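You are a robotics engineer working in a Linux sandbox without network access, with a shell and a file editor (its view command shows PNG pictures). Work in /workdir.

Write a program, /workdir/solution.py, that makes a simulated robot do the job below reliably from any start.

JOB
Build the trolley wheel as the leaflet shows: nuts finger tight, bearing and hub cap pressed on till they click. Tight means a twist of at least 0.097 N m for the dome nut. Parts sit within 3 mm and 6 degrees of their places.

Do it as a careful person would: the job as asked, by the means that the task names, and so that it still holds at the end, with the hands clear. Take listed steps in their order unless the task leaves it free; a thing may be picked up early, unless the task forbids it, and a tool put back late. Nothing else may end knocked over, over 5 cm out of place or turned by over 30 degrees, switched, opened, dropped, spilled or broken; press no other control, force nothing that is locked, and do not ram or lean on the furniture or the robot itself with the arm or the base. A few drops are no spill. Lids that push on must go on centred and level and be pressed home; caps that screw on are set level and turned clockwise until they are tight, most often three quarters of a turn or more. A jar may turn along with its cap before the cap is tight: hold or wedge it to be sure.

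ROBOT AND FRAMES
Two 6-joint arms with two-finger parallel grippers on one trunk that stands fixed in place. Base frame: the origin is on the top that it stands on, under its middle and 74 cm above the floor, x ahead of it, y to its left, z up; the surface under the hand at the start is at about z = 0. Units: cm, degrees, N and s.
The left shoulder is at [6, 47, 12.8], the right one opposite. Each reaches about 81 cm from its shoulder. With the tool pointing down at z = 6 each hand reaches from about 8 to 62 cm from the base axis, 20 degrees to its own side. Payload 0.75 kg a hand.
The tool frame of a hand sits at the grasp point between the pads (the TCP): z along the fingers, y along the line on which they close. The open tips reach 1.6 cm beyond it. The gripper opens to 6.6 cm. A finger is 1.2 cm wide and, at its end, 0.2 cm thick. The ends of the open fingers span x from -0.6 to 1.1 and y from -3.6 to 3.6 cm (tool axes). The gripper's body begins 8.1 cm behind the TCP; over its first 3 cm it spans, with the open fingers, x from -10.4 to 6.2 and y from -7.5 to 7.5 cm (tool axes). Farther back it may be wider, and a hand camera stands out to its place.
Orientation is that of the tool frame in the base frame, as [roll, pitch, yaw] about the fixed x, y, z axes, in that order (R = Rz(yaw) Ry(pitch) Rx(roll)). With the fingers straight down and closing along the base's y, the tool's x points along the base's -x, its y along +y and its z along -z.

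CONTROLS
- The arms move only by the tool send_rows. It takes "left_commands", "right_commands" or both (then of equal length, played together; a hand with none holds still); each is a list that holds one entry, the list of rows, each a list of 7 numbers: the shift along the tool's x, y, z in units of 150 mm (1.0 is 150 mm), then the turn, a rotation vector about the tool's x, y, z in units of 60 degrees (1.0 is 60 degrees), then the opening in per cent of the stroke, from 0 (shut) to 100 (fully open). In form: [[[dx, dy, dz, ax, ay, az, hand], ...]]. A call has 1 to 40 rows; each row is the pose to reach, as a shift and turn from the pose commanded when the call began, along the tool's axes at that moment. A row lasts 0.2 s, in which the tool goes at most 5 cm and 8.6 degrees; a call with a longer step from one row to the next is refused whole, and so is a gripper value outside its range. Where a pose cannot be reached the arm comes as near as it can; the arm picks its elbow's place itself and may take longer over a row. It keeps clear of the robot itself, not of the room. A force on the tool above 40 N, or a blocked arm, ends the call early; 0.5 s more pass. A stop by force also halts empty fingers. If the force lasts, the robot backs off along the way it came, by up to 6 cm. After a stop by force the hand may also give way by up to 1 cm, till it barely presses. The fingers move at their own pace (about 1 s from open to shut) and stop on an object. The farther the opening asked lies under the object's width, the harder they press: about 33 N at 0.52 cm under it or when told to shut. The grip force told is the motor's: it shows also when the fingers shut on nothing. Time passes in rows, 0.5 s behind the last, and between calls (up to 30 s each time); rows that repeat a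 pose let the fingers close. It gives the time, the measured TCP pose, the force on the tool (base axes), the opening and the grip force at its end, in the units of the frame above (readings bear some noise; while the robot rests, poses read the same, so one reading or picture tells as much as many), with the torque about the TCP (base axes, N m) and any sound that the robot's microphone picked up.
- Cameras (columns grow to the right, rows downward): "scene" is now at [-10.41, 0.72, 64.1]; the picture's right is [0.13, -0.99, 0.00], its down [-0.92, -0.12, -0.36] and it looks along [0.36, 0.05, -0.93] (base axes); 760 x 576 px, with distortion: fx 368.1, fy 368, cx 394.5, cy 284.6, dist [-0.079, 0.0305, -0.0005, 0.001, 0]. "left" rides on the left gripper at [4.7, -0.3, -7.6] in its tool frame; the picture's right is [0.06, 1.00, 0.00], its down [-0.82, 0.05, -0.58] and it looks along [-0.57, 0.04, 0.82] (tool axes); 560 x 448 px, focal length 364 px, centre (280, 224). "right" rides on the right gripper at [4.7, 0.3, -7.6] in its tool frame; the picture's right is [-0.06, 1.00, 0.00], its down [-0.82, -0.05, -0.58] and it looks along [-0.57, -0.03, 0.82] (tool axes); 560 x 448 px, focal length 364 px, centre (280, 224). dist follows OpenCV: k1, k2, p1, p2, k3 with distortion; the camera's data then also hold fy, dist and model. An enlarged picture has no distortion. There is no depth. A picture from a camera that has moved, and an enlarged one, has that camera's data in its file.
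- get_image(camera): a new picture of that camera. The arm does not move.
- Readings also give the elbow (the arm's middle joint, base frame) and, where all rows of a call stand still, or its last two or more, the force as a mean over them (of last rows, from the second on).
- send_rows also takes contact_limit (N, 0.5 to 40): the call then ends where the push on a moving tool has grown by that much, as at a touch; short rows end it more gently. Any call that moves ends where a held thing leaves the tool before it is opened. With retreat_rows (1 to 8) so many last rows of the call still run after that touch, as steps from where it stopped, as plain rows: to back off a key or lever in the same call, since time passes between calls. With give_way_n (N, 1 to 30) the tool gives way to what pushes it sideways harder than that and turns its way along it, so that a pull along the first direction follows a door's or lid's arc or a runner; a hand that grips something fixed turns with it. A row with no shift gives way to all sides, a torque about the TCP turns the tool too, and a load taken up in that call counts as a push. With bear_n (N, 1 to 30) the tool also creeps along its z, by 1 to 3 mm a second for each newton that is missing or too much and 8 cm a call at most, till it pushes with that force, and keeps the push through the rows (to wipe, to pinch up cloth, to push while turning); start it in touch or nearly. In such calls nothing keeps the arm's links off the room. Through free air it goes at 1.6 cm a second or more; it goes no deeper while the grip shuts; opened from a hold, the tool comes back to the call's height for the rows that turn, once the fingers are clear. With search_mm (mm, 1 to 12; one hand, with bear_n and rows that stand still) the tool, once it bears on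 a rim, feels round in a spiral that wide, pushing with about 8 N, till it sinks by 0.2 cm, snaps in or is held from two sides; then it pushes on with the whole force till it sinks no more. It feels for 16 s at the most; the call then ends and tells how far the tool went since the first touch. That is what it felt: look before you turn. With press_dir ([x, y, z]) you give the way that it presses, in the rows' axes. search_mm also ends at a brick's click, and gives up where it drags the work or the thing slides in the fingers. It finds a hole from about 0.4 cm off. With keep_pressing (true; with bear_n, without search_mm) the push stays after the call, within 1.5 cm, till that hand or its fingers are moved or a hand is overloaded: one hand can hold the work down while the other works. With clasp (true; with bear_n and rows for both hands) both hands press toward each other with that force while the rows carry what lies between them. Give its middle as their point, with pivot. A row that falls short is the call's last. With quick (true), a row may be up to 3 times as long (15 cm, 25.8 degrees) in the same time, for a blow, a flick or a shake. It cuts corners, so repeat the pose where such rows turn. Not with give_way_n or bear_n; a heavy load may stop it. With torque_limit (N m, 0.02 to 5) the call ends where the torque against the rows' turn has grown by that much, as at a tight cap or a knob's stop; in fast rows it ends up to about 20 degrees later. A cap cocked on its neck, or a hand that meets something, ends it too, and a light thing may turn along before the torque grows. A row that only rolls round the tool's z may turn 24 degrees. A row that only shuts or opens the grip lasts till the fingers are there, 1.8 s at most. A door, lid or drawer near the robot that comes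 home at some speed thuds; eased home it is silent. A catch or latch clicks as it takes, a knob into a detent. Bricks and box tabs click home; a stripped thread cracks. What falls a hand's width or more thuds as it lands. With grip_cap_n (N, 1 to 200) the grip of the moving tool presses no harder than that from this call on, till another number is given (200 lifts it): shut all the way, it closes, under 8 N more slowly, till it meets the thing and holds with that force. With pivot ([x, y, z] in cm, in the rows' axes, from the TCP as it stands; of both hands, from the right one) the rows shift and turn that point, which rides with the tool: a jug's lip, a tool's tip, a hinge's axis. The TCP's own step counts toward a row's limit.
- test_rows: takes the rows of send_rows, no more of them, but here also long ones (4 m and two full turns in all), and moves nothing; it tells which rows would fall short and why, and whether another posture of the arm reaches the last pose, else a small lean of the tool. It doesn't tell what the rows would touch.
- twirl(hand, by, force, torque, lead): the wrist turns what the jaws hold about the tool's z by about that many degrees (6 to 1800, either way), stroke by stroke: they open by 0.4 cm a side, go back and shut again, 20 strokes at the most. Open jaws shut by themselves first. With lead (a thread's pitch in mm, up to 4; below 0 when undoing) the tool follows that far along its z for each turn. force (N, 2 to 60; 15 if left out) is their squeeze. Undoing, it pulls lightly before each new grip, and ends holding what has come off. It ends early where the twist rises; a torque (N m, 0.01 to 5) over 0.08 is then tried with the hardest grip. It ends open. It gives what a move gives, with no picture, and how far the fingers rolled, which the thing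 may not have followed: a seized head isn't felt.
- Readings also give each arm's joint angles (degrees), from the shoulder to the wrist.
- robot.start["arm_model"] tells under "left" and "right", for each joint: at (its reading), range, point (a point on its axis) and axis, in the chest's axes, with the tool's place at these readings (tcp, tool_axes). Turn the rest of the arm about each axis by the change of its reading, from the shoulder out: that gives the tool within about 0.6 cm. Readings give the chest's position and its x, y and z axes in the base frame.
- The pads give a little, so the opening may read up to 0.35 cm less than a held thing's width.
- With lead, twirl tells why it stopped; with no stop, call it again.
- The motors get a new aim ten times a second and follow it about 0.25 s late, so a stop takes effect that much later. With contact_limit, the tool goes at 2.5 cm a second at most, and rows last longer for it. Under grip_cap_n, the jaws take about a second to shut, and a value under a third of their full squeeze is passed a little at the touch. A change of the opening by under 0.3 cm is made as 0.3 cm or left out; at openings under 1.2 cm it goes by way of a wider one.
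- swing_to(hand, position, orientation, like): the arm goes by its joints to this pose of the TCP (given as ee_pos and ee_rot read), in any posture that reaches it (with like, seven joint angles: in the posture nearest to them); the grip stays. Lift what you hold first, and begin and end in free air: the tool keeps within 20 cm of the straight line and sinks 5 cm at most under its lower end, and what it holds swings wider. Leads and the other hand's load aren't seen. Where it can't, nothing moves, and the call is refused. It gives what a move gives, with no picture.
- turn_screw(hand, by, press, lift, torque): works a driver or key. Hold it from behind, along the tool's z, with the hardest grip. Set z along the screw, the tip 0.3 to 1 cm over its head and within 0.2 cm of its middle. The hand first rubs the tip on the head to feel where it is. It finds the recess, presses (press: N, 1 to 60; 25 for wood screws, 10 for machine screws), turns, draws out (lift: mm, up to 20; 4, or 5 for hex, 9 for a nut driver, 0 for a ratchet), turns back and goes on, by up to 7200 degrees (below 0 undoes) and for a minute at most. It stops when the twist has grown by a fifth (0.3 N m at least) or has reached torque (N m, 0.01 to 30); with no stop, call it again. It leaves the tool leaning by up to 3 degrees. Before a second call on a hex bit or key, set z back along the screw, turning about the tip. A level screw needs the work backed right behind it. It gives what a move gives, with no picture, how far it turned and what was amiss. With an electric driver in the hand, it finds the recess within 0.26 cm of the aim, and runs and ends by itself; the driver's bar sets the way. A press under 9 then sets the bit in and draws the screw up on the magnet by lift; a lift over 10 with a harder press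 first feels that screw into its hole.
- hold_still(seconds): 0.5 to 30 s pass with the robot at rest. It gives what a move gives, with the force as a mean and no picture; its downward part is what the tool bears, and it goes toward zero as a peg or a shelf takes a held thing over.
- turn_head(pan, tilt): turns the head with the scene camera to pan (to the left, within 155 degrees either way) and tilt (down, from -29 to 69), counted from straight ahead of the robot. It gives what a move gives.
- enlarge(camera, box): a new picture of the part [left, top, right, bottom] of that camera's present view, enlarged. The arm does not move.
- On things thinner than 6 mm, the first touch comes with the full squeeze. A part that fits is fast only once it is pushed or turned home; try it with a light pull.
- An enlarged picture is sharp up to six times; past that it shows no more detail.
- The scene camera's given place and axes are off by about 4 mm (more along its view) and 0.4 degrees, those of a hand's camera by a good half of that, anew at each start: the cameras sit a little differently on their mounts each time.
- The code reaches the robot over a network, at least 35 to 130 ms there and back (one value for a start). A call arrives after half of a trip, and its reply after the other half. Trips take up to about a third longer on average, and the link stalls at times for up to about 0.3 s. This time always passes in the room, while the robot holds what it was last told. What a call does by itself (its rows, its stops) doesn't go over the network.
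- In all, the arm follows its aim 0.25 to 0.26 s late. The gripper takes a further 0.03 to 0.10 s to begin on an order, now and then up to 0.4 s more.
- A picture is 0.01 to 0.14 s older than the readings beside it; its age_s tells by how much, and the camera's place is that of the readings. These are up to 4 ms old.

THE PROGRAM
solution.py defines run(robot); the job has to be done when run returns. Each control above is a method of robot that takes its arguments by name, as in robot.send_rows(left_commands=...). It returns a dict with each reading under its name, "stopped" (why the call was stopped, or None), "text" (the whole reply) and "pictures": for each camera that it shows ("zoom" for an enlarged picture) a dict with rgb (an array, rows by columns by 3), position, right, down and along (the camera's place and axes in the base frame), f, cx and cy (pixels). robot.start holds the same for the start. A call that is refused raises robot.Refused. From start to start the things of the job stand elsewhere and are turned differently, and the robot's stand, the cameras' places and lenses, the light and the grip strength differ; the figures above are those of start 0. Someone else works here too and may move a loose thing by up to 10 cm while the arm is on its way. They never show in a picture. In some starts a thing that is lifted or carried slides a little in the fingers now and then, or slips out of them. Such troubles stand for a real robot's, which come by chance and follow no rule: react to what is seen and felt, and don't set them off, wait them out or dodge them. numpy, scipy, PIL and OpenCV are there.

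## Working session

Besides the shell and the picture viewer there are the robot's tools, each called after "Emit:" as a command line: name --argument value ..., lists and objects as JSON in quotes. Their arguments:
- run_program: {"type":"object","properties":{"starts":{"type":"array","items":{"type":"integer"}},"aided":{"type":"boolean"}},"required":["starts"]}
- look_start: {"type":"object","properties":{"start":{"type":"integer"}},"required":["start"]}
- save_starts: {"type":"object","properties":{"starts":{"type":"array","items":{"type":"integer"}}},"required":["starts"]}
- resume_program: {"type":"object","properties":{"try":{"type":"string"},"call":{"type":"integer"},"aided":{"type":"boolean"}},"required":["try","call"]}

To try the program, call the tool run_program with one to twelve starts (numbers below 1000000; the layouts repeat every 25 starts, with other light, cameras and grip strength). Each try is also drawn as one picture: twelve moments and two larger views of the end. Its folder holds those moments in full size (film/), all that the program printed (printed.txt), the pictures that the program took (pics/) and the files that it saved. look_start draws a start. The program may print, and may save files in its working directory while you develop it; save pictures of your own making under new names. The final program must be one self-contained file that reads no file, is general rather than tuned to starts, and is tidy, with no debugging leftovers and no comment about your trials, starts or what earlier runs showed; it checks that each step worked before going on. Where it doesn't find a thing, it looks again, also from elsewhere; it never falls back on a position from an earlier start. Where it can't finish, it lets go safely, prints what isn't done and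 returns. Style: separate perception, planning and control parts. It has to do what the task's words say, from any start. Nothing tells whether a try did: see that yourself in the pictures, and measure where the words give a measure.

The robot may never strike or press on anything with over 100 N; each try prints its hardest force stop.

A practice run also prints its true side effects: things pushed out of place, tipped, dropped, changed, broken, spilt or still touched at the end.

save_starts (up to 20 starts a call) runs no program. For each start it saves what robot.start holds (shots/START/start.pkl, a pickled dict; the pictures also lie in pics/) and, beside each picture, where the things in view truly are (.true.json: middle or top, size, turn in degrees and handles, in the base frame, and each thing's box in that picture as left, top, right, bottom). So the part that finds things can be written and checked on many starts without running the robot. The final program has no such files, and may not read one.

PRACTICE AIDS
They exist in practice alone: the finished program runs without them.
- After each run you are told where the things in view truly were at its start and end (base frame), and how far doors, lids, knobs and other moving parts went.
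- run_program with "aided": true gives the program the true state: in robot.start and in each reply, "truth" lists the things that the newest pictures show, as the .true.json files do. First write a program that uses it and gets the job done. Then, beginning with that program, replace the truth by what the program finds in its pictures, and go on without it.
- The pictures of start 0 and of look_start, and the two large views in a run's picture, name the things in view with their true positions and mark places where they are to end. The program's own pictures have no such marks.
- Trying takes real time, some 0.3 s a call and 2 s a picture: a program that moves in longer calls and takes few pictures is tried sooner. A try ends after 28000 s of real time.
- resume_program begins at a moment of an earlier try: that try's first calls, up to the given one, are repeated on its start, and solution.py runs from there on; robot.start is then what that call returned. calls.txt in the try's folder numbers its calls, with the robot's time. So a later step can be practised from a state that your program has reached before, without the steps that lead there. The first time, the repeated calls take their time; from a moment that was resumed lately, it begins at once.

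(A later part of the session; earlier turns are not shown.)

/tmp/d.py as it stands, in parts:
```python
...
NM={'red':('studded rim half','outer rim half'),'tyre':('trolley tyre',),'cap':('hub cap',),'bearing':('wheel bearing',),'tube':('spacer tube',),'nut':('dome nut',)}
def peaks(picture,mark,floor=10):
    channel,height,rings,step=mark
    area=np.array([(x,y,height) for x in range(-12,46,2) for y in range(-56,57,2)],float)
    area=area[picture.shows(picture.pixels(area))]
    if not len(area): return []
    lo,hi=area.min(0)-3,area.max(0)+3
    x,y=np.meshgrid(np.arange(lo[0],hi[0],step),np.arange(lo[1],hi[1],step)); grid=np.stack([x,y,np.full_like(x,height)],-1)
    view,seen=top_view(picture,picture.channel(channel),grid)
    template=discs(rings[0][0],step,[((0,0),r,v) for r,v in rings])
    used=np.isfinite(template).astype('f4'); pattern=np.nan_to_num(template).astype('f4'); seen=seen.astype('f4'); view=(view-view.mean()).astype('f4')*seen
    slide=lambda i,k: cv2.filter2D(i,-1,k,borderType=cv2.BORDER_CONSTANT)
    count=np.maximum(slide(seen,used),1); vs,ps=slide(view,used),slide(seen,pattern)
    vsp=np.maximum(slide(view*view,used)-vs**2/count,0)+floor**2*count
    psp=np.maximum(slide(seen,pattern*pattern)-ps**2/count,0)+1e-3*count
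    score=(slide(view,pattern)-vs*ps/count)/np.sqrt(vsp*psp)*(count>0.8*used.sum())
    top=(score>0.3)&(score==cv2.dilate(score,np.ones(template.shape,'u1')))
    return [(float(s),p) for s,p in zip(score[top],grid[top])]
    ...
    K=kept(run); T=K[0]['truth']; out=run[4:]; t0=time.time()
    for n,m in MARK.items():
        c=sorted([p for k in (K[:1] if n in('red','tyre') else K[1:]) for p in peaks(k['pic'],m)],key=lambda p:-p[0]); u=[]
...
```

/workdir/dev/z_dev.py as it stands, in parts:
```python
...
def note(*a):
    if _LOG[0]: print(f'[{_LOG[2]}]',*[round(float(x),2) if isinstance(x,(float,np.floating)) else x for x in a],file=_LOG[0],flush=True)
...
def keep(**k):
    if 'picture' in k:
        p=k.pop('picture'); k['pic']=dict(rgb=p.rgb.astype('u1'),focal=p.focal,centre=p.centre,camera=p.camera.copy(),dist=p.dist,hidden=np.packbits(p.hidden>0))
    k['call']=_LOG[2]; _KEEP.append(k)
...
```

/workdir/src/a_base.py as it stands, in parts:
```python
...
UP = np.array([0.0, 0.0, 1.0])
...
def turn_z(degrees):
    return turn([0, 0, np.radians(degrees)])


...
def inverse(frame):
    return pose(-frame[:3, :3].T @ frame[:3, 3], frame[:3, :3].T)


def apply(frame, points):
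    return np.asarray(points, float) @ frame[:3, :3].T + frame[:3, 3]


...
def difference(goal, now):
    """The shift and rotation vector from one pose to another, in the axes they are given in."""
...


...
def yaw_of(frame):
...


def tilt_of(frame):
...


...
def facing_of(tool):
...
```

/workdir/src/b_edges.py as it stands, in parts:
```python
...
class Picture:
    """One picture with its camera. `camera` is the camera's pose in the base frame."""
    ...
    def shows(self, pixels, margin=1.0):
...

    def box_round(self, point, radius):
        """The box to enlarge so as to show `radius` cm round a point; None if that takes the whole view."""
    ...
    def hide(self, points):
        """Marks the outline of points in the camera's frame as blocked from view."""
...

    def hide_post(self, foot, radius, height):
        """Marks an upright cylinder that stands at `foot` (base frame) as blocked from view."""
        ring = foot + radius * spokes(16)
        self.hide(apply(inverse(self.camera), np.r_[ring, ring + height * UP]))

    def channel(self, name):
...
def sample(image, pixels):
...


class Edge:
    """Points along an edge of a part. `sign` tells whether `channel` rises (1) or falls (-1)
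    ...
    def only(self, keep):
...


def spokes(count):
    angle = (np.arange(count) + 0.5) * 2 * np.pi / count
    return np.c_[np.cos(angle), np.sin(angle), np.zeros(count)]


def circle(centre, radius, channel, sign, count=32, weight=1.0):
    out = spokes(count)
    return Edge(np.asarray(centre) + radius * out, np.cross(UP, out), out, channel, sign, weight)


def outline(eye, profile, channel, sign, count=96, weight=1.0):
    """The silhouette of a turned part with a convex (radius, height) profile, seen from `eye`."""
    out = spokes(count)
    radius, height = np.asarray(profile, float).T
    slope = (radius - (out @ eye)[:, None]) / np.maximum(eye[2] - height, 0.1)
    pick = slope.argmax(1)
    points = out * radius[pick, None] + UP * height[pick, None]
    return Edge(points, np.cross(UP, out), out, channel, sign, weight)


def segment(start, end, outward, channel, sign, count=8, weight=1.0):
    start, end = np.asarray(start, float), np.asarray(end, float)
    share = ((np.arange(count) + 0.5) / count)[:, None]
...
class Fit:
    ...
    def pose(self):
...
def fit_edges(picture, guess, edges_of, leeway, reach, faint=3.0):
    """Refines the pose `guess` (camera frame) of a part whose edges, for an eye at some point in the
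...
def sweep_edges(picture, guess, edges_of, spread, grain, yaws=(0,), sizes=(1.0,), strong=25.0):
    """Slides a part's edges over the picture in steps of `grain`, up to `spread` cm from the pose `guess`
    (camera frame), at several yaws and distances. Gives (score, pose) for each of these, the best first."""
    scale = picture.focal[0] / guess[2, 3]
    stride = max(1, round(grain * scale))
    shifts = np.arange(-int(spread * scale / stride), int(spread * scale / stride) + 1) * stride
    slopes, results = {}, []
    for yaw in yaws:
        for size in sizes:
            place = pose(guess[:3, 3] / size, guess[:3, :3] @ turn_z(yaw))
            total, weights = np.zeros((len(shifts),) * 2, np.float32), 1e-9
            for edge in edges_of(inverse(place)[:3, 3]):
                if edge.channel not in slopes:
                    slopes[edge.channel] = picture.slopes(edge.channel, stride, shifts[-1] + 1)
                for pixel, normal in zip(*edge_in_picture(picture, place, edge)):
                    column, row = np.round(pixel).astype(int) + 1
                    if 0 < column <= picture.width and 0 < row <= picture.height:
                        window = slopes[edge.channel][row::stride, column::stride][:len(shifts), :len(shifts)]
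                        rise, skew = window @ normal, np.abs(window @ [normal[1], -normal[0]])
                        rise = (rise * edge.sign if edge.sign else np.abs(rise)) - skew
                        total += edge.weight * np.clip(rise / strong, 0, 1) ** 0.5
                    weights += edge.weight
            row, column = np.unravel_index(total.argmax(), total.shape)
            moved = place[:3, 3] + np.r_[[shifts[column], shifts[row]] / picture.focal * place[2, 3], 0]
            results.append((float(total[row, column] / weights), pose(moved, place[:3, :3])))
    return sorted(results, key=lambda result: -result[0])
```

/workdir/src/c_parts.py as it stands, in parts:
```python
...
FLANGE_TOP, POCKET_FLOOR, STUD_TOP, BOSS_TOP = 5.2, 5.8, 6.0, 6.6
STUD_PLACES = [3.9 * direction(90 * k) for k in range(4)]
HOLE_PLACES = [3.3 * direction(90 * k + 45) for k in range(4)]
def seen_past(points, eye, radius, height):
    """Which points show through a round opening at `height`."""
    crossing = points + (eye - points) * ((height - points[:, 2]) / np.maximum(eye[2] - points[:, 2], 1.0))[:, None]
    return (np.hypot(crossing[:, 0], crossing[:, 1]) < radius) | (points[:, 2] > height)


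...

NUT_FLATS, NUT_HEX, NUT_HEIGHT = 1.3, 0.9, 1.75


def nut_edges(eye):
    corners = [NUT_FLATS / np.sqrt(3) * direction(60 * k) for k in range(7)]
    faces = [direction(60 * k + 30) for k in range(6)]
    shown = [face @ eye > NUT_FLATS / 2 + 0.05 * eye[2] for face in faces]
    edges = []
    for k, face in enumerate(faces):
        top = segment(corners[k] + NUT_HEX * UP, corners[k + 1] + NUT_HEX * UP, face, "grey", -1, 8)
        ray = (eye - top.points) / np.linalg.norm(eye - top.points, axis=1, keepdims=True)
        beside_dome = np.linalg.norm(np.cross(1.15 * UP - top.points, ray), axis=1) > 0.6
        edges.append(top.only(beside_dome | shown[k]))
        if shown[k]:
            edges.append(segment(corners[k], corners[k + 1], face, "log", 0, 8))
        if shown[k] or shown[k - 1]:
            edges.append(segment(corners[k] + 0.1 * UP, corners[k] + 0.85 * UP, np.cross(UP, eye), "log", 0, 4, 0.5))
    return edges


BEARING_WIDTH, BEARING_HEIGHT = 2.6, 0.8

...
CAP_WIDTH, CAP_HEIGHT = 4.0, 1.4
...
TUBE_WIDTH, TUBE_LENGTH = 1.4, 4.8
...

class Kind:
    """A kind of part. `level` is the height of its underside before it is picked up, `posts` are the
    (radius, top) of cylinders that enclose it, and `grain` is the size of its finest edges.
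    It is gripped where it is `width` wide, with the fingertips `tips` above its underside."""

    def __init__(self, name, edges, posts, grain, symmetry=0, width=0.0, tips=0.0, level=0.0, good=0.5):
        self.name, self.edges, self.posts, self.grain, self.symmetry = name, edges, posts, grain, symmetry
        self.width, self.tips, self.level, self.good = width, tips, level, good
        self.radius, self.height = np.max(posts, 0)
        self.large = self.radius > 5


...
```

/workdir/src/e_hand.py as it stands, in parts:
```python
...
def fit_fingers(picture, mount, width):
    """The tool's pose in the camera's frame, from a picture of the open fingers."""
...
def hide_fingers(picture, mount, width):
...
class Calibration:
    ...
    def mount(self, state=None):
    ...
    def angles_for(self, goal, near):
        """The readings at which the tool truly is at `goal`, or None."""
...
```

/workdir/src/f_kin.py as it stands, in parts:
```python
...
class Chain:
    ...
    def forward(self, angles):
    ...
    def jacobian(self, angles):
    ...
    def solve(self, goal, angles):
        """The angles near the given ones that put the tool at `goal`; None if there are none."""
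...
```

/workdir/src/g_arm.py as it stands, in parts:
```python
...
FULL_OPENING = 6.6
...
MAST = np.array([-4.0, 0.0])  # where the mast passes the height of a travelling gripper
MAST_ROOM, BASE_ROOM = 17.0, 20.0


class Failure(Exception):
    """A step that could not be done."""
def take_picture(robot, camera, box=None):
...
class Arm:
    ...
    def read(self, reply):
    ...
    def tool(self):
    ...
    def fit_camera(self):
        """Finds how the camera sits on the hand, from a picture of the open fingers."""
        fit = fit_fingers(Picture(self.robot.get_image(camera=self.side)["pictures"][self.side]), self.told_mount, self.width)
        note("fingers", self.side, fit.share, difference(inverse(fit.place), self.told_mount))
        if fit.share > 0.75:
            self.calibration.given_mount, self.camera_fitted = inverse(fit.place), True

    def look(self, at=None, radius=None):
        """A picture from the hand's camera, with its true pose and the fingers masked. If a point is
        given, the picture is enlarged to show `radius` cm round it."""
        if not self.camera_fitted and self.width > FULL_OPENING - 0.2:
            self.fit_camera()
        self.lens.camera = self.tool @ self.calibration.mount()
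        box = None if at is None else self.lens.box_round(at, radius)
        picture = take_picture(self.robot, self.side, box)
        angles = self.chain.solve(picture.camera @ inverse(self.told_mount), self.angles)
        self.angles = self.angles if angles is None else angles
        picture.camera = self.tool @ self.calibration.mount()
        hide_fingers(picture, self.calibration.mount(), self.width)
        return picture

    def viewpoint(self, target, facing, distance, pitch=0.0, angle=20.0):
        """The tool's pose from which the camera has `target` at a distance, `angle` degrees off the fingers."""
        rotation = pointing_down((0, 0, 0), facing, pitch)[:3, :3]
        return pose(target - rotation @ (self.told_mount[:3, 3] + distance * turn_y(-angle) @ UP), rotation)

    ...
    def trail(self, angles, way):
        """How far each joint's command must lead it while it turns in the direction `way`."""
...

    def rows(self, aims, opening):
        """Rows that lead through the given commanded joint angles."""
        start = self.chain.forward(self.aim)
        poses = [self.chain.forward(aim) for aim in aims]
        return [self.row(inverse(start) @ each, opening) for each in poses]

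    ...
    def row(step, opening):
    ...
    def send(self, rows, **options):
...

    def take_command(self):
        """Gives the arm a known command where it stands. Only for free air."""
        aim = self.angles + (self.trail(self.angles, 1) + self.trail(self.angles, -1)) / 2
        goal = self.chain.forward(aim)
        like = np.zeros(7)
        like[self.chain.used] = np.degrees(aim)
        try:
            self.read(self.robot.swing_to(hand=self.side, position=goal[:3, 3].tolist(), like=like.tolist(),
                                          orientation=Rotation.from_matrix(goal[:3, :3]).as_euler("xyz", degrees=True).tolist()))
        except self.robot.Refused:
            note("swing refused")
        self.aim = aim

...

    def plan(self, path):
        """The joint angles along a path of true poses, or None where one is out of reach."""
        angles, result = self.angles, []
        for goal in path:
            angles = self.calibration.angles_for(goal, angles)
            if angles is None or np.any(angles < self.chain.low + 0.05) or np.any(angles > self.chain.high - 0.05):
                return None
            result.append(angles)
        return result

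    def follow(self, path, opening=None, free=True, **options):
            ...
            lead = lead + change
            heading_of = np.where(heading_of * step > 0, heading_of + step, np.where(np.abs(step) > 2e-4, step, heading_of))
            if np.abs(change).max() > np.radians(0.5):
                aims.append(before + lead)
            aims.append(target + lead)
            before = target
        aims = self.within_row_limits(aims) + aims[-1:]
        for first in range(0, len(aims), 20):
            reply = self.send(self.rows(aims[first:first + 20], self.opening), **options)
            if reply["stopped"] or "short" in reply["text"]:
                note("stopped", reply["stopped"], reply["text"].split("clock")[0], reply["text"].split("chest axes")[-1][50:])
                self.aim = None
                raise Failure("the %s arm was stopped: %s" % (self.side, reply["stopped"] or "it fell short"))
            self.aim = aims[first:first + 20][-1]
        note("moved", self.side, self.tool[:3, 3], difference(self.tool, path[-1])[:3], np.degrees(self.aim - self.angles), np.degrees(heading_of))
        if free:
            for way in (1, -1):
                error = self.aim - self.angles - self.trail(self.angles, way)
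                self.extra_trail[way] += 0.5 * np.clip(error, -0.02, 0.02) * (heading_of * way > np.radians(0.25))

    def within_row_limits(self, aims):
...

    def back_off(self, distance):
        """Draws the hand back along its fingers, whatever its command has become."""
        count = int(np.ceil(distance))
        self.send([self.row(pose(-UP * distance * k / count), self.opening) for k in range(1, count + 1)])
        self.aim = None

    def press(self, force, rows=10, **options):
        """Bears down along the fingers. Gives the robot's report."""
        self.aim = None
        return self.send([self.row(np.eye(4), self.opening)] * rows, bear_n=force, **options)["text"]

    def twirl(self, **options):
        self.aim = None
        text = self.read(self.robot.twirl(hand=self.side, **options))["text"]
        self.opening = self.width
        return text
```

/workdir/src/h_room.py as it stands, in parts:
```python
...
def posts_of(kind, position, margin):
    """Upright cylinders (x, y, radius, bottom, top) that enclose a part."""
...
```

```bash
cd /workdir && sed -i "s/'tyre':(\"log\",4.0/'tyre':(CH,4.0/; s/^MARK={/CH=sys.argv[1]\nMARK={/; s/    for n,m in MARK.items():/    for n,m in [x for x in MARK.items() if x[0]=='tyre']:/; s/floor=10/floor=4/; s/print(out,.*/print(out,end='; ')/" /tmp/d.py && for c in blue colour; do python3 /tmp/d.py $c; echo; echo; done
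```

```text
start25 |tyre 0.94/0.62; start26 |tyre 0.94/0.64; start27 |tyre 0.96/0.63; start28 |tyre 0.96/0.63; start29 |tyre 0.93/0.60; start30 |tyre 0.96/0.64; start31 |tyre 0.90/0.64; start32 |tyre 0.95/0.66; start33 |tyre 0.95/0.63; start34 |tyre 0.91/0.59; start35 |tyre 0.95/0.64; start36 |tyre 0.94/0.65; start2 |tyre 0.91/0.55; start3 |tyre 0.00/0.75(troll 3); start4 |tyre 0.95/0.64; start9 |tyre 0.00/0.81(troll 3); 

start25 |tyre 0.00/0.65(troll 3); start26 |tyre 0.76/0.61; start27 |tyre 0.85/0.65; start28 |tyre 0.79/0.64; start29 |tyre 0.91/0.61; start30 |tyre 0.83/0.65; start31 |tyre 0.00/0.65(hub c 19); start32 |tyre 0.89/0.70; start33 |tyre 0.85/0.66; start34 |tyre 0.82/0.65; start35 |tyre 0.80/0.66; start36 |tyre 0.89/0.61; start2 |tyre 0.00/0.59(troll 5); start3 |tyre 0.00/0.71(troll 4); start4 |tyre 0.00/0.73(troll 4); start9 |tyre 0.00/0.67(troll 6); 
```

```bash
cd /workdir && cp -r src /tmp/src_ctx2 && python3 - <<'E'
import re
# ---- base: clearance moves here
s=open('src/a_base.py').read()
s=s.rstrip('\n')+'''


def spokes(count):
    angle = (np.arange(count) + 0.5) * 2 * np.pi / count
    return np.c_[np.cos(angle), np.sin(angle), np.zeros(count)]


def along_rays(points, eye, height):
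    """Where the rays from `eye` through the points pass a height."""
    share = (height - eye[2]) / np.minimum(points[..., 2:] - eye[2], -1.0)
    return eye + (points - eye) * share


def clearance(points, posts):
    """How far points stay outside upright cylinders (x, y, radius, bottom, top); below zero is inside one."""
    x, y, radius, bottom, top = np.array(posts, float).T[:, :, None]
    aside = np.hypot(points[:, 0] - x, points[:, 1] - y) - radius
    return float(np.maximum(aside, np.maximum(points[:, 2] - top, bottom - points[:, 2])).min())


'''
open('src/a_base.py','w').write(s)

s=open('src/b_edges.py').read()
s=s.replace('''def spokes(count):
    angle = (np.arange(count) + 0.5) * 2 * np.pi / count
    return np.c_[np.cos(angle), np.sin(angle), np.zeros(count)]


''','')
s=s.replace('''    """Slides a part's edges over the picture in steps of `grain`, up to `spread` cm from the pose `guess`
    (camera frame), at several yaws and distances. Gives (score, pose) for each of these, the best first."""
    scale = picture.focal[0] / guess[2, 3]
    stride = max(1, round(grain * scale))
    shifts = np.arange(-int(spread * scale / stride), int(spread * scale / stride) + 1) * stride
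''','''    """Slides a part's edges over the picture in steps of `grain`, up to `spread` (cm across, cm up and down)
    from the pose `guess` (camera frame), at several yaws and distances. Gives the poses found, the best first."""
    scale = picture.focal[0] / guess[2, 3]
    stride = max(1, round(grain * scale))
    shifts = np.arange(-int(max(spread) * scale / stride), int(max(spread) * scale / stride) + 1) * stride
    allowed = np.outer(np.abs(shifts) <= spread[1] * scale, np.abs(shifts) <= spread[0] * scale)
''')
s=s.replace("row, column = np.unravel_index(total.argmax(), total.shape)","row, column = np.unravel_index(np.where(allowed, total, -1).argmax(), total.shape)")
s=s.replace("results.append((float(total[row, column] / weights), pose(moved, place[:3, :3])))\n    return sorted(results, key=lambda result: -result[0])","results.append((total[row, column] / weights, pose(moved, place[:3, :3])))\n    return [place for _, place in sorted(results, key=lambda result: -result[0])]")
s=s.replace('''    def hide_post(self, foot, radius, height):
        """Marks an upright cylinder that stands at `foot` (base frame) as blocked from view."""
        ring = foot + radius * spokes(16)
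        self.hide(apply(inverse(self.camera), np.r_[ring, ring + height * UP]))
''','''    def hide_part(self, kind, part):
        """Marks a small part, at a pose in the base frame, as blocked from view."""
        ring = (kind.posts[0][0] + 0.15) * spokes(16)
        self.hide(apply(inverse(self.camera) @ part, np.r_[ring - 0.1 * UP, ring + kind.height * UP]))
''')
open('src/b_edges.py','w').write(s)

s=open('src/c_parts.py').read()
s=s.replace('''    crossing = points + (eye - points) * ((height - points[:, 2]) / np.maximum(eye[2] - points[:, 2], 1.0))[:, None]
''','''    crossing = along_rays(points, eye, height)
''')
s=s.replace('''BEARING_WIDTH, BEARING_HEIGHT''','''def nut_top_edges(eye):
    """The corners and the dome of a nut whose flats are covered or mirror what is round them."""
    across = np.cross(UP, eye) / np.linalg.norm(np.cross(UP, eye))
    axes = np.array([across, np.cross(eye - DOME_CENTRE, across) / np.linalg.norm(eye - DOME_CENTRE), UP])
    out = spokes(40) @ axes
    dome = Edge(DOME_CENTRE + DOME_RADIUS * out, np.cross(eye - DOME_CENTRE, out), out, "log", 0, 0.5)
    corners = [edge for edge in nut_edges(eye) if edge.channel == "grey"]
    return corners + [dome.only(dome.points[:, 2] > DOME_CENTRE[2])]


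BEARING_WIDTH, BEARING_HEIGHT''',1)
s=s.replace("NUT_FLATS, NUT_HEX, NUT_HEIGHT = 1.3, 0.9, 1.75\n","NUT_FLATS, NUT_HEX, NUT_HEIGHT = 1.3, 0.9, 1.75\nDOME_CENTRE, DOME_RADIUS = 1.15 * UP, 0.58\n")
s=s.replace("np.cross(1.15 * UP - top.points, ray), axis=1) > 0.6","np.cross(DOME_CENTRE - top.points, ray), axis=1) > DOME_RADIUS + 0.02")
s=s[:s.index('class Kind')]+'''class Mark:
    """How a part looks from above: a channel's level, from 0 to 1, within each of several radii round its
    axis, at some height over the table. None is any level. `least` is the correlation that it takes."""

    def __init__(self, channel, height, least, rings):
        self.channel, self.height, self.least, self.step = channel, height, least, rings[0][0] / 22
        distance = self.step * np.hypot(*np.mgrid[-22:23, -22:23])
        self.template = np.full(distance.shape, np.nan, np.float32)
        for radius, level in rings:
            self.template[distance < radius] = level


RIM_RINGS = [(7.3, 0), (6.3, None), (5.3, 1), (4.3, None), (2.3, 1), (1.0, None)]
TYRE_RINGS = [(12.5, 1), (10.7, None), (9.3, 0), (5.2, None)]


class Kind:
    """A kind of part. `level` is the height of its underside before it is picked up, `posts` are the
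    (radius, top) of cylinders that enclose it, and `grain` is the size of its finest edges.
    It is gripped where it is `width` wide, with the fingertips `tips` above its underside."""

    def __init__(self, name, edges, mark, posts, grain, symmetry=0, width=0.0, tips=0.0, level=0.0, good=0.5):
        self.name, self.edges, self.mark, self.posts, self.grain = name, edges, mark, posts, grain
        self.symmetry, self.width, self.tips, self.level, self.good = symmetry, width, tips, level, good
        self.radius, self.height = np.max(posts, 0)
        self.large = self.radius > 5

    def posts_at(self, position, margin):
        return [(position[0], position[1], radius + margin, -5.0, self.level + top + 0.2) for radius, top in self.posts]


STUDDED = Kind("studded half", studded_edges, Mark("red", 2.6, 0.75, RIM_RINGS),
               [(5.8, 2.6), (4.3, 6.0)], 0.15, 90, width=4.9, tips=1.9)
TYRE = Kind("tyre", tyre_edges, Mark("blue", 4.0, 0.7, TYRE_RINGS + [(2.5, 1)]),
            [(10.0, 4.0), (9.0, 5.0)], 0.25, width=5.15, tips=2.3, good=0.35)
OUTER = Kind("outer half", outer_edges, STUDDED.mark, [(5.8, 2.6), (1.7, 4.0)], 0.15, 90, width=3.4, tips=2.9)
NUT = Kind("dome nut", nut_edges, Mark("R", 1.35, 0.6, [(1.6, 0), (0.9, None), (0.45, 1)]),
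           [(0.75, NUT_HEIGHT)], 0.04, 60, width=NUT_FLATS, tips=0.27, good=0.4)
TUBE = Kind("spacer tube", tube_edges, Mark("R", 5.8, 0.6, [(1.0, 0.35), (0.7, 1), (0.52, 0)]),
            [(0.7, TUBE_LENGTH), (3.5, 0.0)], 0.04, width=TUBE_WIDTH, tips=3.6, level=1.0)
BEARING = Kind("bearing", bearing_edges, Mark("R", 0.8, 0.6, [(1.7, 0.2), (1.3, 1), (1.1, 0), (0.75, 1), (0.51, 0)]),
               [(1.3, BEARING_HEIGHT)], 0.04, width=BEARING_WIDTH, tips=0.35)
CAP = Kind("hub cap", cap_edges, Mark("yellow", 1.4, 0.72, [(3.2, 0), (2.3, None), (1.8, 1), (0.7, None), (0.45, 0)]),
           [(2.0, CAP_HEIGHT)], 0.08, width=CAP_WIDTH, tips=0.45)
TYRED = Kind("wheel", tyred_edges, Mark("red", 3.5, 0.7, [(9.0, 0), (6.5, None), (2.6, 1)]),
             TYRE.posts + [(4.3, 6.0)], 0.15, 90)
JOINED = Kind("wheel", joined_edges, Mark("red", FLANGE_TOP, 0.7, RIM_RINGS[:4]), TYRE.posts + [(4.7, 8.0)], 0.15, 90)


'''
open('src/c_parts.py','w').write(s)
s=open('src/h_room.py').read()
s=re.sub(r'def posts_of.*?\n\n\n','',s,1,re.S); s=re.sub(r'def clearance.*?\n\n\n','',s,1,re.S)
open('src/h_room.py','w').write(s)
E
cat > src/d_find.py <<'E'
# ======================================================================================
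# Perception: finding parts
# ======================================================================================
TABLE = np.array([(x, y, 0.0) for x in range(-10, 45, 2) for y in range(-54, 55, 2)])


def correlate(view, seen, template):
    """How well a template (NaN: any value) matches the seen part of a view, at each place."""
    used = np.isfinite(template).astype(np.float32)
    pattern = np.nan_to_num(template)
    seen = seen.astype(np.float32)
    view = (view - view.mean()) * seen

    def slide(image, kernel):
        return cv2.filter2D(image, -1, kernel, borderType=cv2.BORDER_CONSTANT)

    count = np.maximum(slide(seen, used), 1)
    view_sum, pattern_sum = slide(view, used), slide(seen, pattern)
    view_spread = np.maximum(slide(view * view, used) - view_sum ** 2 / count, 0) + 50 * count
    pattern_spread = np.maximum(slide(seen, pattern * pattern) - pattern_sum ** 2 / count, 0) + 1e-3 * count
    score = (slide(view, pattern) - view_sum * pattern_sum / count) / np.sqrt(view_spread * pattern_spread)
    return score * (count > 0.7 * used.sum())


def marks_in(picture, mark):
    """(score, point) for the places over the table where a picture shows a mark."""
    area = TABLE[picture.shows(picture.pixels(TABLE + mark.height * UP))]
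    if not len(area):
        return []
    x, y = np.meshgrid(*(np.arange(low - 3, high + 3, mark.step) for low, high in zip(area.min(0)[:2], area.max(0)[:2])))
    grid = np.stack([x, y, np.full_like(x, mark.height)], -1)
    pixels = picture.pixels(grid)
    score = correlate(sample(picture.channel(mark.channel), pixels), picture.shows(pixels), mark.template)
    peaks = (score > mark.least) & (score == cv2.dilate(score, np.ones(mark.template.shape, np.uint8)))
    return list(zip(score[peaks], grid[peaks]))


def tiles_of(picture):
    """Overlapping boxes of a picture that, enlarged, show the table finely enough for the small parts."""
    area = TABLE[picture.shows(picture.pixels(TABLE))]
    if not len(area):
        return []
    pixels, whole = picture.pixels(area), np.array([picture.width, picture.height])
    distance = np.median(np.linalg.norm(area - picture.camera[:3, 3], axis=1))
    size = whole / np.clip(distance / picture.focal[0] / 0.05, 1.5, 6)
    cells = np.unique((pixels - pixels.min(0)) // (0.8 * size), axis=0)
    middles = np.clip(pixels.min(0) + (cells + 0.5) * 0.8 * size, size / 2, whole - size / 2)
    return [[int(value) for value in np.r_[middle - size / 2, middle + size / 2]] for middle in middles]


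def spot_parts(look, wanted, posts):
    """Where parts seem to stand in a camera's view, the likeliest first. `look` takes a picture of a box or of
    the whole, `wanted` tells how many of each kind are sought, and what lies on `posts` is passed over."""
    whole = look()
    tiles = [] if all(kind.large for kind in wanted) else [look(box) for box in tiles_of(whole)]
    posts, spots = list(posts), {kind: [] for kind in wanted}
    for kind in sorted(wanted, key=lambda kind: -kind.mark.step if kind is not NUT else 0):
        marks = [mark for picture in ([whole] if kind.large else tiles) for mark in marks_in(picture, kind.mark)]
        for score, point in sorted(marks, key=lambda mark: -mark[0]):
            ray = along_rays(point, whole.camera[:3, 3], np.arange(0, 7, 0.5)[:, None])
            if len(spots[kind]) < wanted[kind] and clearance(point[None] if kind.large else ray, posts) > 0:
                note("spotted", kind.name, score, point)
                spots[kind].append(point * [1, 1, 0])
                posts += kind.posts_at(point, 0.8)
    keep(picture=whole, tag="survey")
    return spots


def locate(picture, kind, guess, spread, tilt=0.3, twist=180.0):
    """Fits a part that is within `spread` cm and within `tilt` and `twist` degrees of the pose `guess`.
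    Gives None if it is not there."""
    twist = min(twist, kind.symmetry / 2)
    sizes = (0.94, 1, 1.06) if 0.06 * kind.radius > kind.grain else (1,)
    place = inverse(picture.camera) @ guess
    leeway = (0.5, 0.5, 0.12 * place[2, 3], tilt, tilt, 6 if kind.symmetry else 0.01)
    rough = sweep_edges(picture, place, kind.edges, (spread, spread), kind.grain, np.arange(-twist, twist + 0.1, 6), sizes)
    fit = max((fit_edges(picture, each, kind.edges, leeway, 2.5 * kind.grain) for each in rough[:3]), key=lambda fit: fit.count)
    note("locate", kind.name, fit.share, fit.count, fit.pose[:3, 3], yaw_of(fit.pose), tilt_of(fit.pose))
    keep(picture=picture, tag=kind.name, kind=kind.edges.__name__, guess=guess, place=fit.place, spread=spread, tilt=tilt)
    return fit if fit.share > kind.good and fit.count > 20 else None


def locate_held(picture, kind, guess):
    """Fits a small part that the fingers hold along its y, so that it can only have slid or tipped in its x-z plane."""
    edges = nut_top_edges if kind is NUT else kind.edges
    rough, = sweep_edges(picture, inverse(picture.camera) @ guess, edges, (0.06, 0.6), kind.grain / 2)
    fit = fit_edges(picture, rough, edges, (0.2, 0.02, 0.05, 0.2, 0.2 if kind is NUT else 4.0, 0.1), 2 * kind.grain)
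    note("locate held", kind.name, fit.share, fit.count, difference(inverse(guess) @ fit.pose, np.eye(4)) * [1, 1, 1, 57, 57, 57])
    keep(picture=picture, tag="held " + kind.name, kind=edges.__name__, guess=guess, place=fit.place)
    return fit if fit.share > 0.4 else None


def covered_share(picture, wheel, stud):
    """The share of a nut's top at this stud that is not the red of the flange behind it; None if it is not in view."""
    eye = apply(inverse(wheel), picture.camera[:3, 3])
    points = STUD_PLACES[stud] + 6.5 * UP + np.concatenate([radius * spokes(24) for radius in (0.15, 0.3, 0.45)])
    plain = [clearance(along_rays(point, eye, np.array([[5.3], [5.6], [6.0]])), [(*STUD_PLACES[stud][:2], 0.5, 0, 7)]) > 0
             and clearance(along_rays(point[None], eye, FLANGE_TOP), [(*place[:2], 1.0, 0, 7) for place in HOLE_PLACES]) > 0
             and np.hypot(*along_rays(point, eye, FLANGE_TOP)[:2]) < 5.6 for point in points]
    pixels = picture.pixels(apply(wheel, points))
    pixels = pixels[picture.shows(pixels) & plain]
    if len(pixels) < 8:
        return None
    red = picture.channel("red")
    flange = np.percentile(sample(red, picture.pixels(apply(wheel, 5.1 * spokes(48) + FLANGE_TOP * UP))), 75)
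    return float(np.mean(sample(red, pixels) < 0.5 * flange))


E
python3 - <<'E'
s=open('/workdir/src/g_arm.py').read()
a=s.index('    def look(self'); b=s.index('    def viewpoint')
s=s[:a]+'''    def look(self, box=None):
        """A picture from the hand's camera, or a box of it enlarged, with its true pose and the fingers masked."""
        if not self.camera_fitted and self.width > FULL_OPENING - 0.2:
            self.fit_camera()
        picture = take_picture(self.robot, self.side, box)
        angles = self.chain.solve(picture.camera @ inverse(self.told_mount), self.angles)
        self.angles = self.angles if angles is None else angles
        picture.camera = self.tool @ self.calibration.mount()
        hide_fingers(picture, self.calibration.mount(), self.width)
        return picture

    def look_at(self, point, radius):
        self.lens.camera = self.tool @ self.calibration.mount()
        return self.look(self.lens.box_round(point, radius))

'''+s[b:]
s=s.replace('''fit_fingers(Picture(self.robot.get_image(camera=self.side)["pictures"][self.side]), self.told_mount''','''fit_fingers(take_picture(self.robot, self.side), self.told_mount''')
s=s.replace('''    def rows(self, aims, opening):''','''    def lead(self, force=None):
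        """How far the command must lead each joint for the hand to bear down with a force. With none, it is
        the middle of the joints' play, where the hand stays and presses on nothing."""
        lead = (self.trail(self.angles, 1) + self.trail(self.angles, -1)) / 2
        if force is not None:
            torques = -self.chain.jacobian(self.angles)[2, 1:3] * force / 100
            lead[1:3] = self.trail(self.angles, 1)[1:3] + np.radians(torques / JOINT_STIFFNESS)
        return lead

    def rows(self, aims, opening):''')
s=s.replace("MAST_ROOM, BASE_ROOM = 17.0, 20.0\n","MAST_ROOM, BASE_ROOM = 17.0, 20.0\nJOINT_STIFFNESS = np.array([4.0, 5.5])  # of shoulder and elbow, in N m per degree\n")
a=s.index('    def take_command'); b=s.index('    def plan')
s=s[:a]+'''    def command(self, aims, **options):
        """Leads the joints' command through the given angles. Gives the robot's reply."""
        reply = self.send(self.rows(aims, self.opening), **options)
        self.aim = None if "short" in reply["text"] else self.angles if reply["stopped"] else aims[-1]
        return reply

    def take_command(self):
        """Gives the arm a known command where it stands. Only for free air."""
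        aim = self.angles + self.lead()
        goal = self.chain.forward(aim)
        like = np.zeros(7)
        like[self.chain.used] = np.degrees(aim)
        try:
            self.read(self.robot.swing_to(hand=self.side, position=goal[:3, 3].tolist(), like=like.tolist(),
                                          orientation=Rotation.from_matrix(goal[:3, :3]).as_euler("xyz", degrees=True).tolist()))
        except self.robot.Refused:
            note("swing refused")
        self.aim = aim

'''+s[b:]
a=s.index('            reply = self.send(self.rows(aims[first'); b=s.index('        note("moved"')
s=s[:a]+'''            reply = self.command(aims[first:first + 20], **options)
            if reply["stopped"] or self.aim is None:
                raise Failure("the %s arm was stopped: %s" % (self.side, reply["stopped"] or "it fell short"))
'''+s[b:]
a=s.index('    def back_off')
s=s[:a]+'''    def back_off(self, distance):
        """Draws the hand back along its fingers, whatever its command has become."""
        count = int(np.ceil(distance))
        self.send([self.row(pose(-UP * distance * k / count), self.opening) for k in range(1, count + 1)])
        self.aim = None

    def seek(self, force, width):
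        """Bears down and feels round in a spiral till what it holds sinks in."""
        self.send([self.row(np.eye(4), self.opening)] * 10, bear_n=force, search_mm=10 * width)
        self.aim = None

    def angles_over(self, anchor):
        """The readings for the pose `anchor` at the hand's present height and roll."""
        goal = pose(np.r_[anchor[:2, 3], self.tool[2, 3]], turn_z(facing_of(self.tool) - facing_of(anchor)) @ anchor[:3, :3])
        angles = self.calibration.angles_for(goal, self.angles)
        if angles is None or self.aim is None:
            raise Failure("the %s hand has lost its place" % self.side)
        return angles

    def bear(self, anchor, force=None):
        """Presses straight down over `anchor`; with no force, lets up. Gives the robot's reply."""
        goal = self.angles_over(anchor) + self.lead(force)
        aims = self.within_row_limits([(self.aim + goal) / 2, goal])
        return self.command(aims + aims[-1:] * (1 if force is None else 3))

    def roll(self, anchor, degrees, pace, force=None, **options):
        """Turns the hand clockwise about its fingers by `pace` degrees a row, bearing down with a force or none.
        Gives how far it turned and whether a torque limit stopped it."""
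        before, start = self.angles[5], self.angles_over(anchor) + self.lead(force)
        start[5] = self.aim[5]
        count = int(np.ceil(abs(degrees) / pace))
        aims = self.within_row_limits([start]) + [start + np.eye(6)[5] * np.radians(degrees) * k / count
                                                  for k in range(1, count + 1)]
        reply = self.command(aims + aims[-1:], **options)
        if self.aim is None or reply["stopped"] and "torque" not in reply["stopped"]:
            raise Failure("the %s hand could not turn: %s" % (self.side, reply["stopped"] or "it fell short"))
        return np.degrees(self.angles[5] - before), bool(reply["stopped"])


'''
open('/workdir/src/g_arm.py','w').write(s)
E
sed -i 's/^            note("swing refused")/            self.read(self.robot.hold_still(seconds=0.5))/' src/g_arm.py; tail -c 200 src/h_room.py
```

```text
 apply(tool, hand_points(opening))
    ahead = (points[:, 0] - 33 - 0.3 * points[:, 2])[np.abs(points[:, 1]) < 37]
    return 10 * max(0.0, -clearance(points, posts)) + 0.5 * ahead.max(initial=0.0)

<stdin>:129: DeprecationWarning: 'count' is passed as positional argument
```

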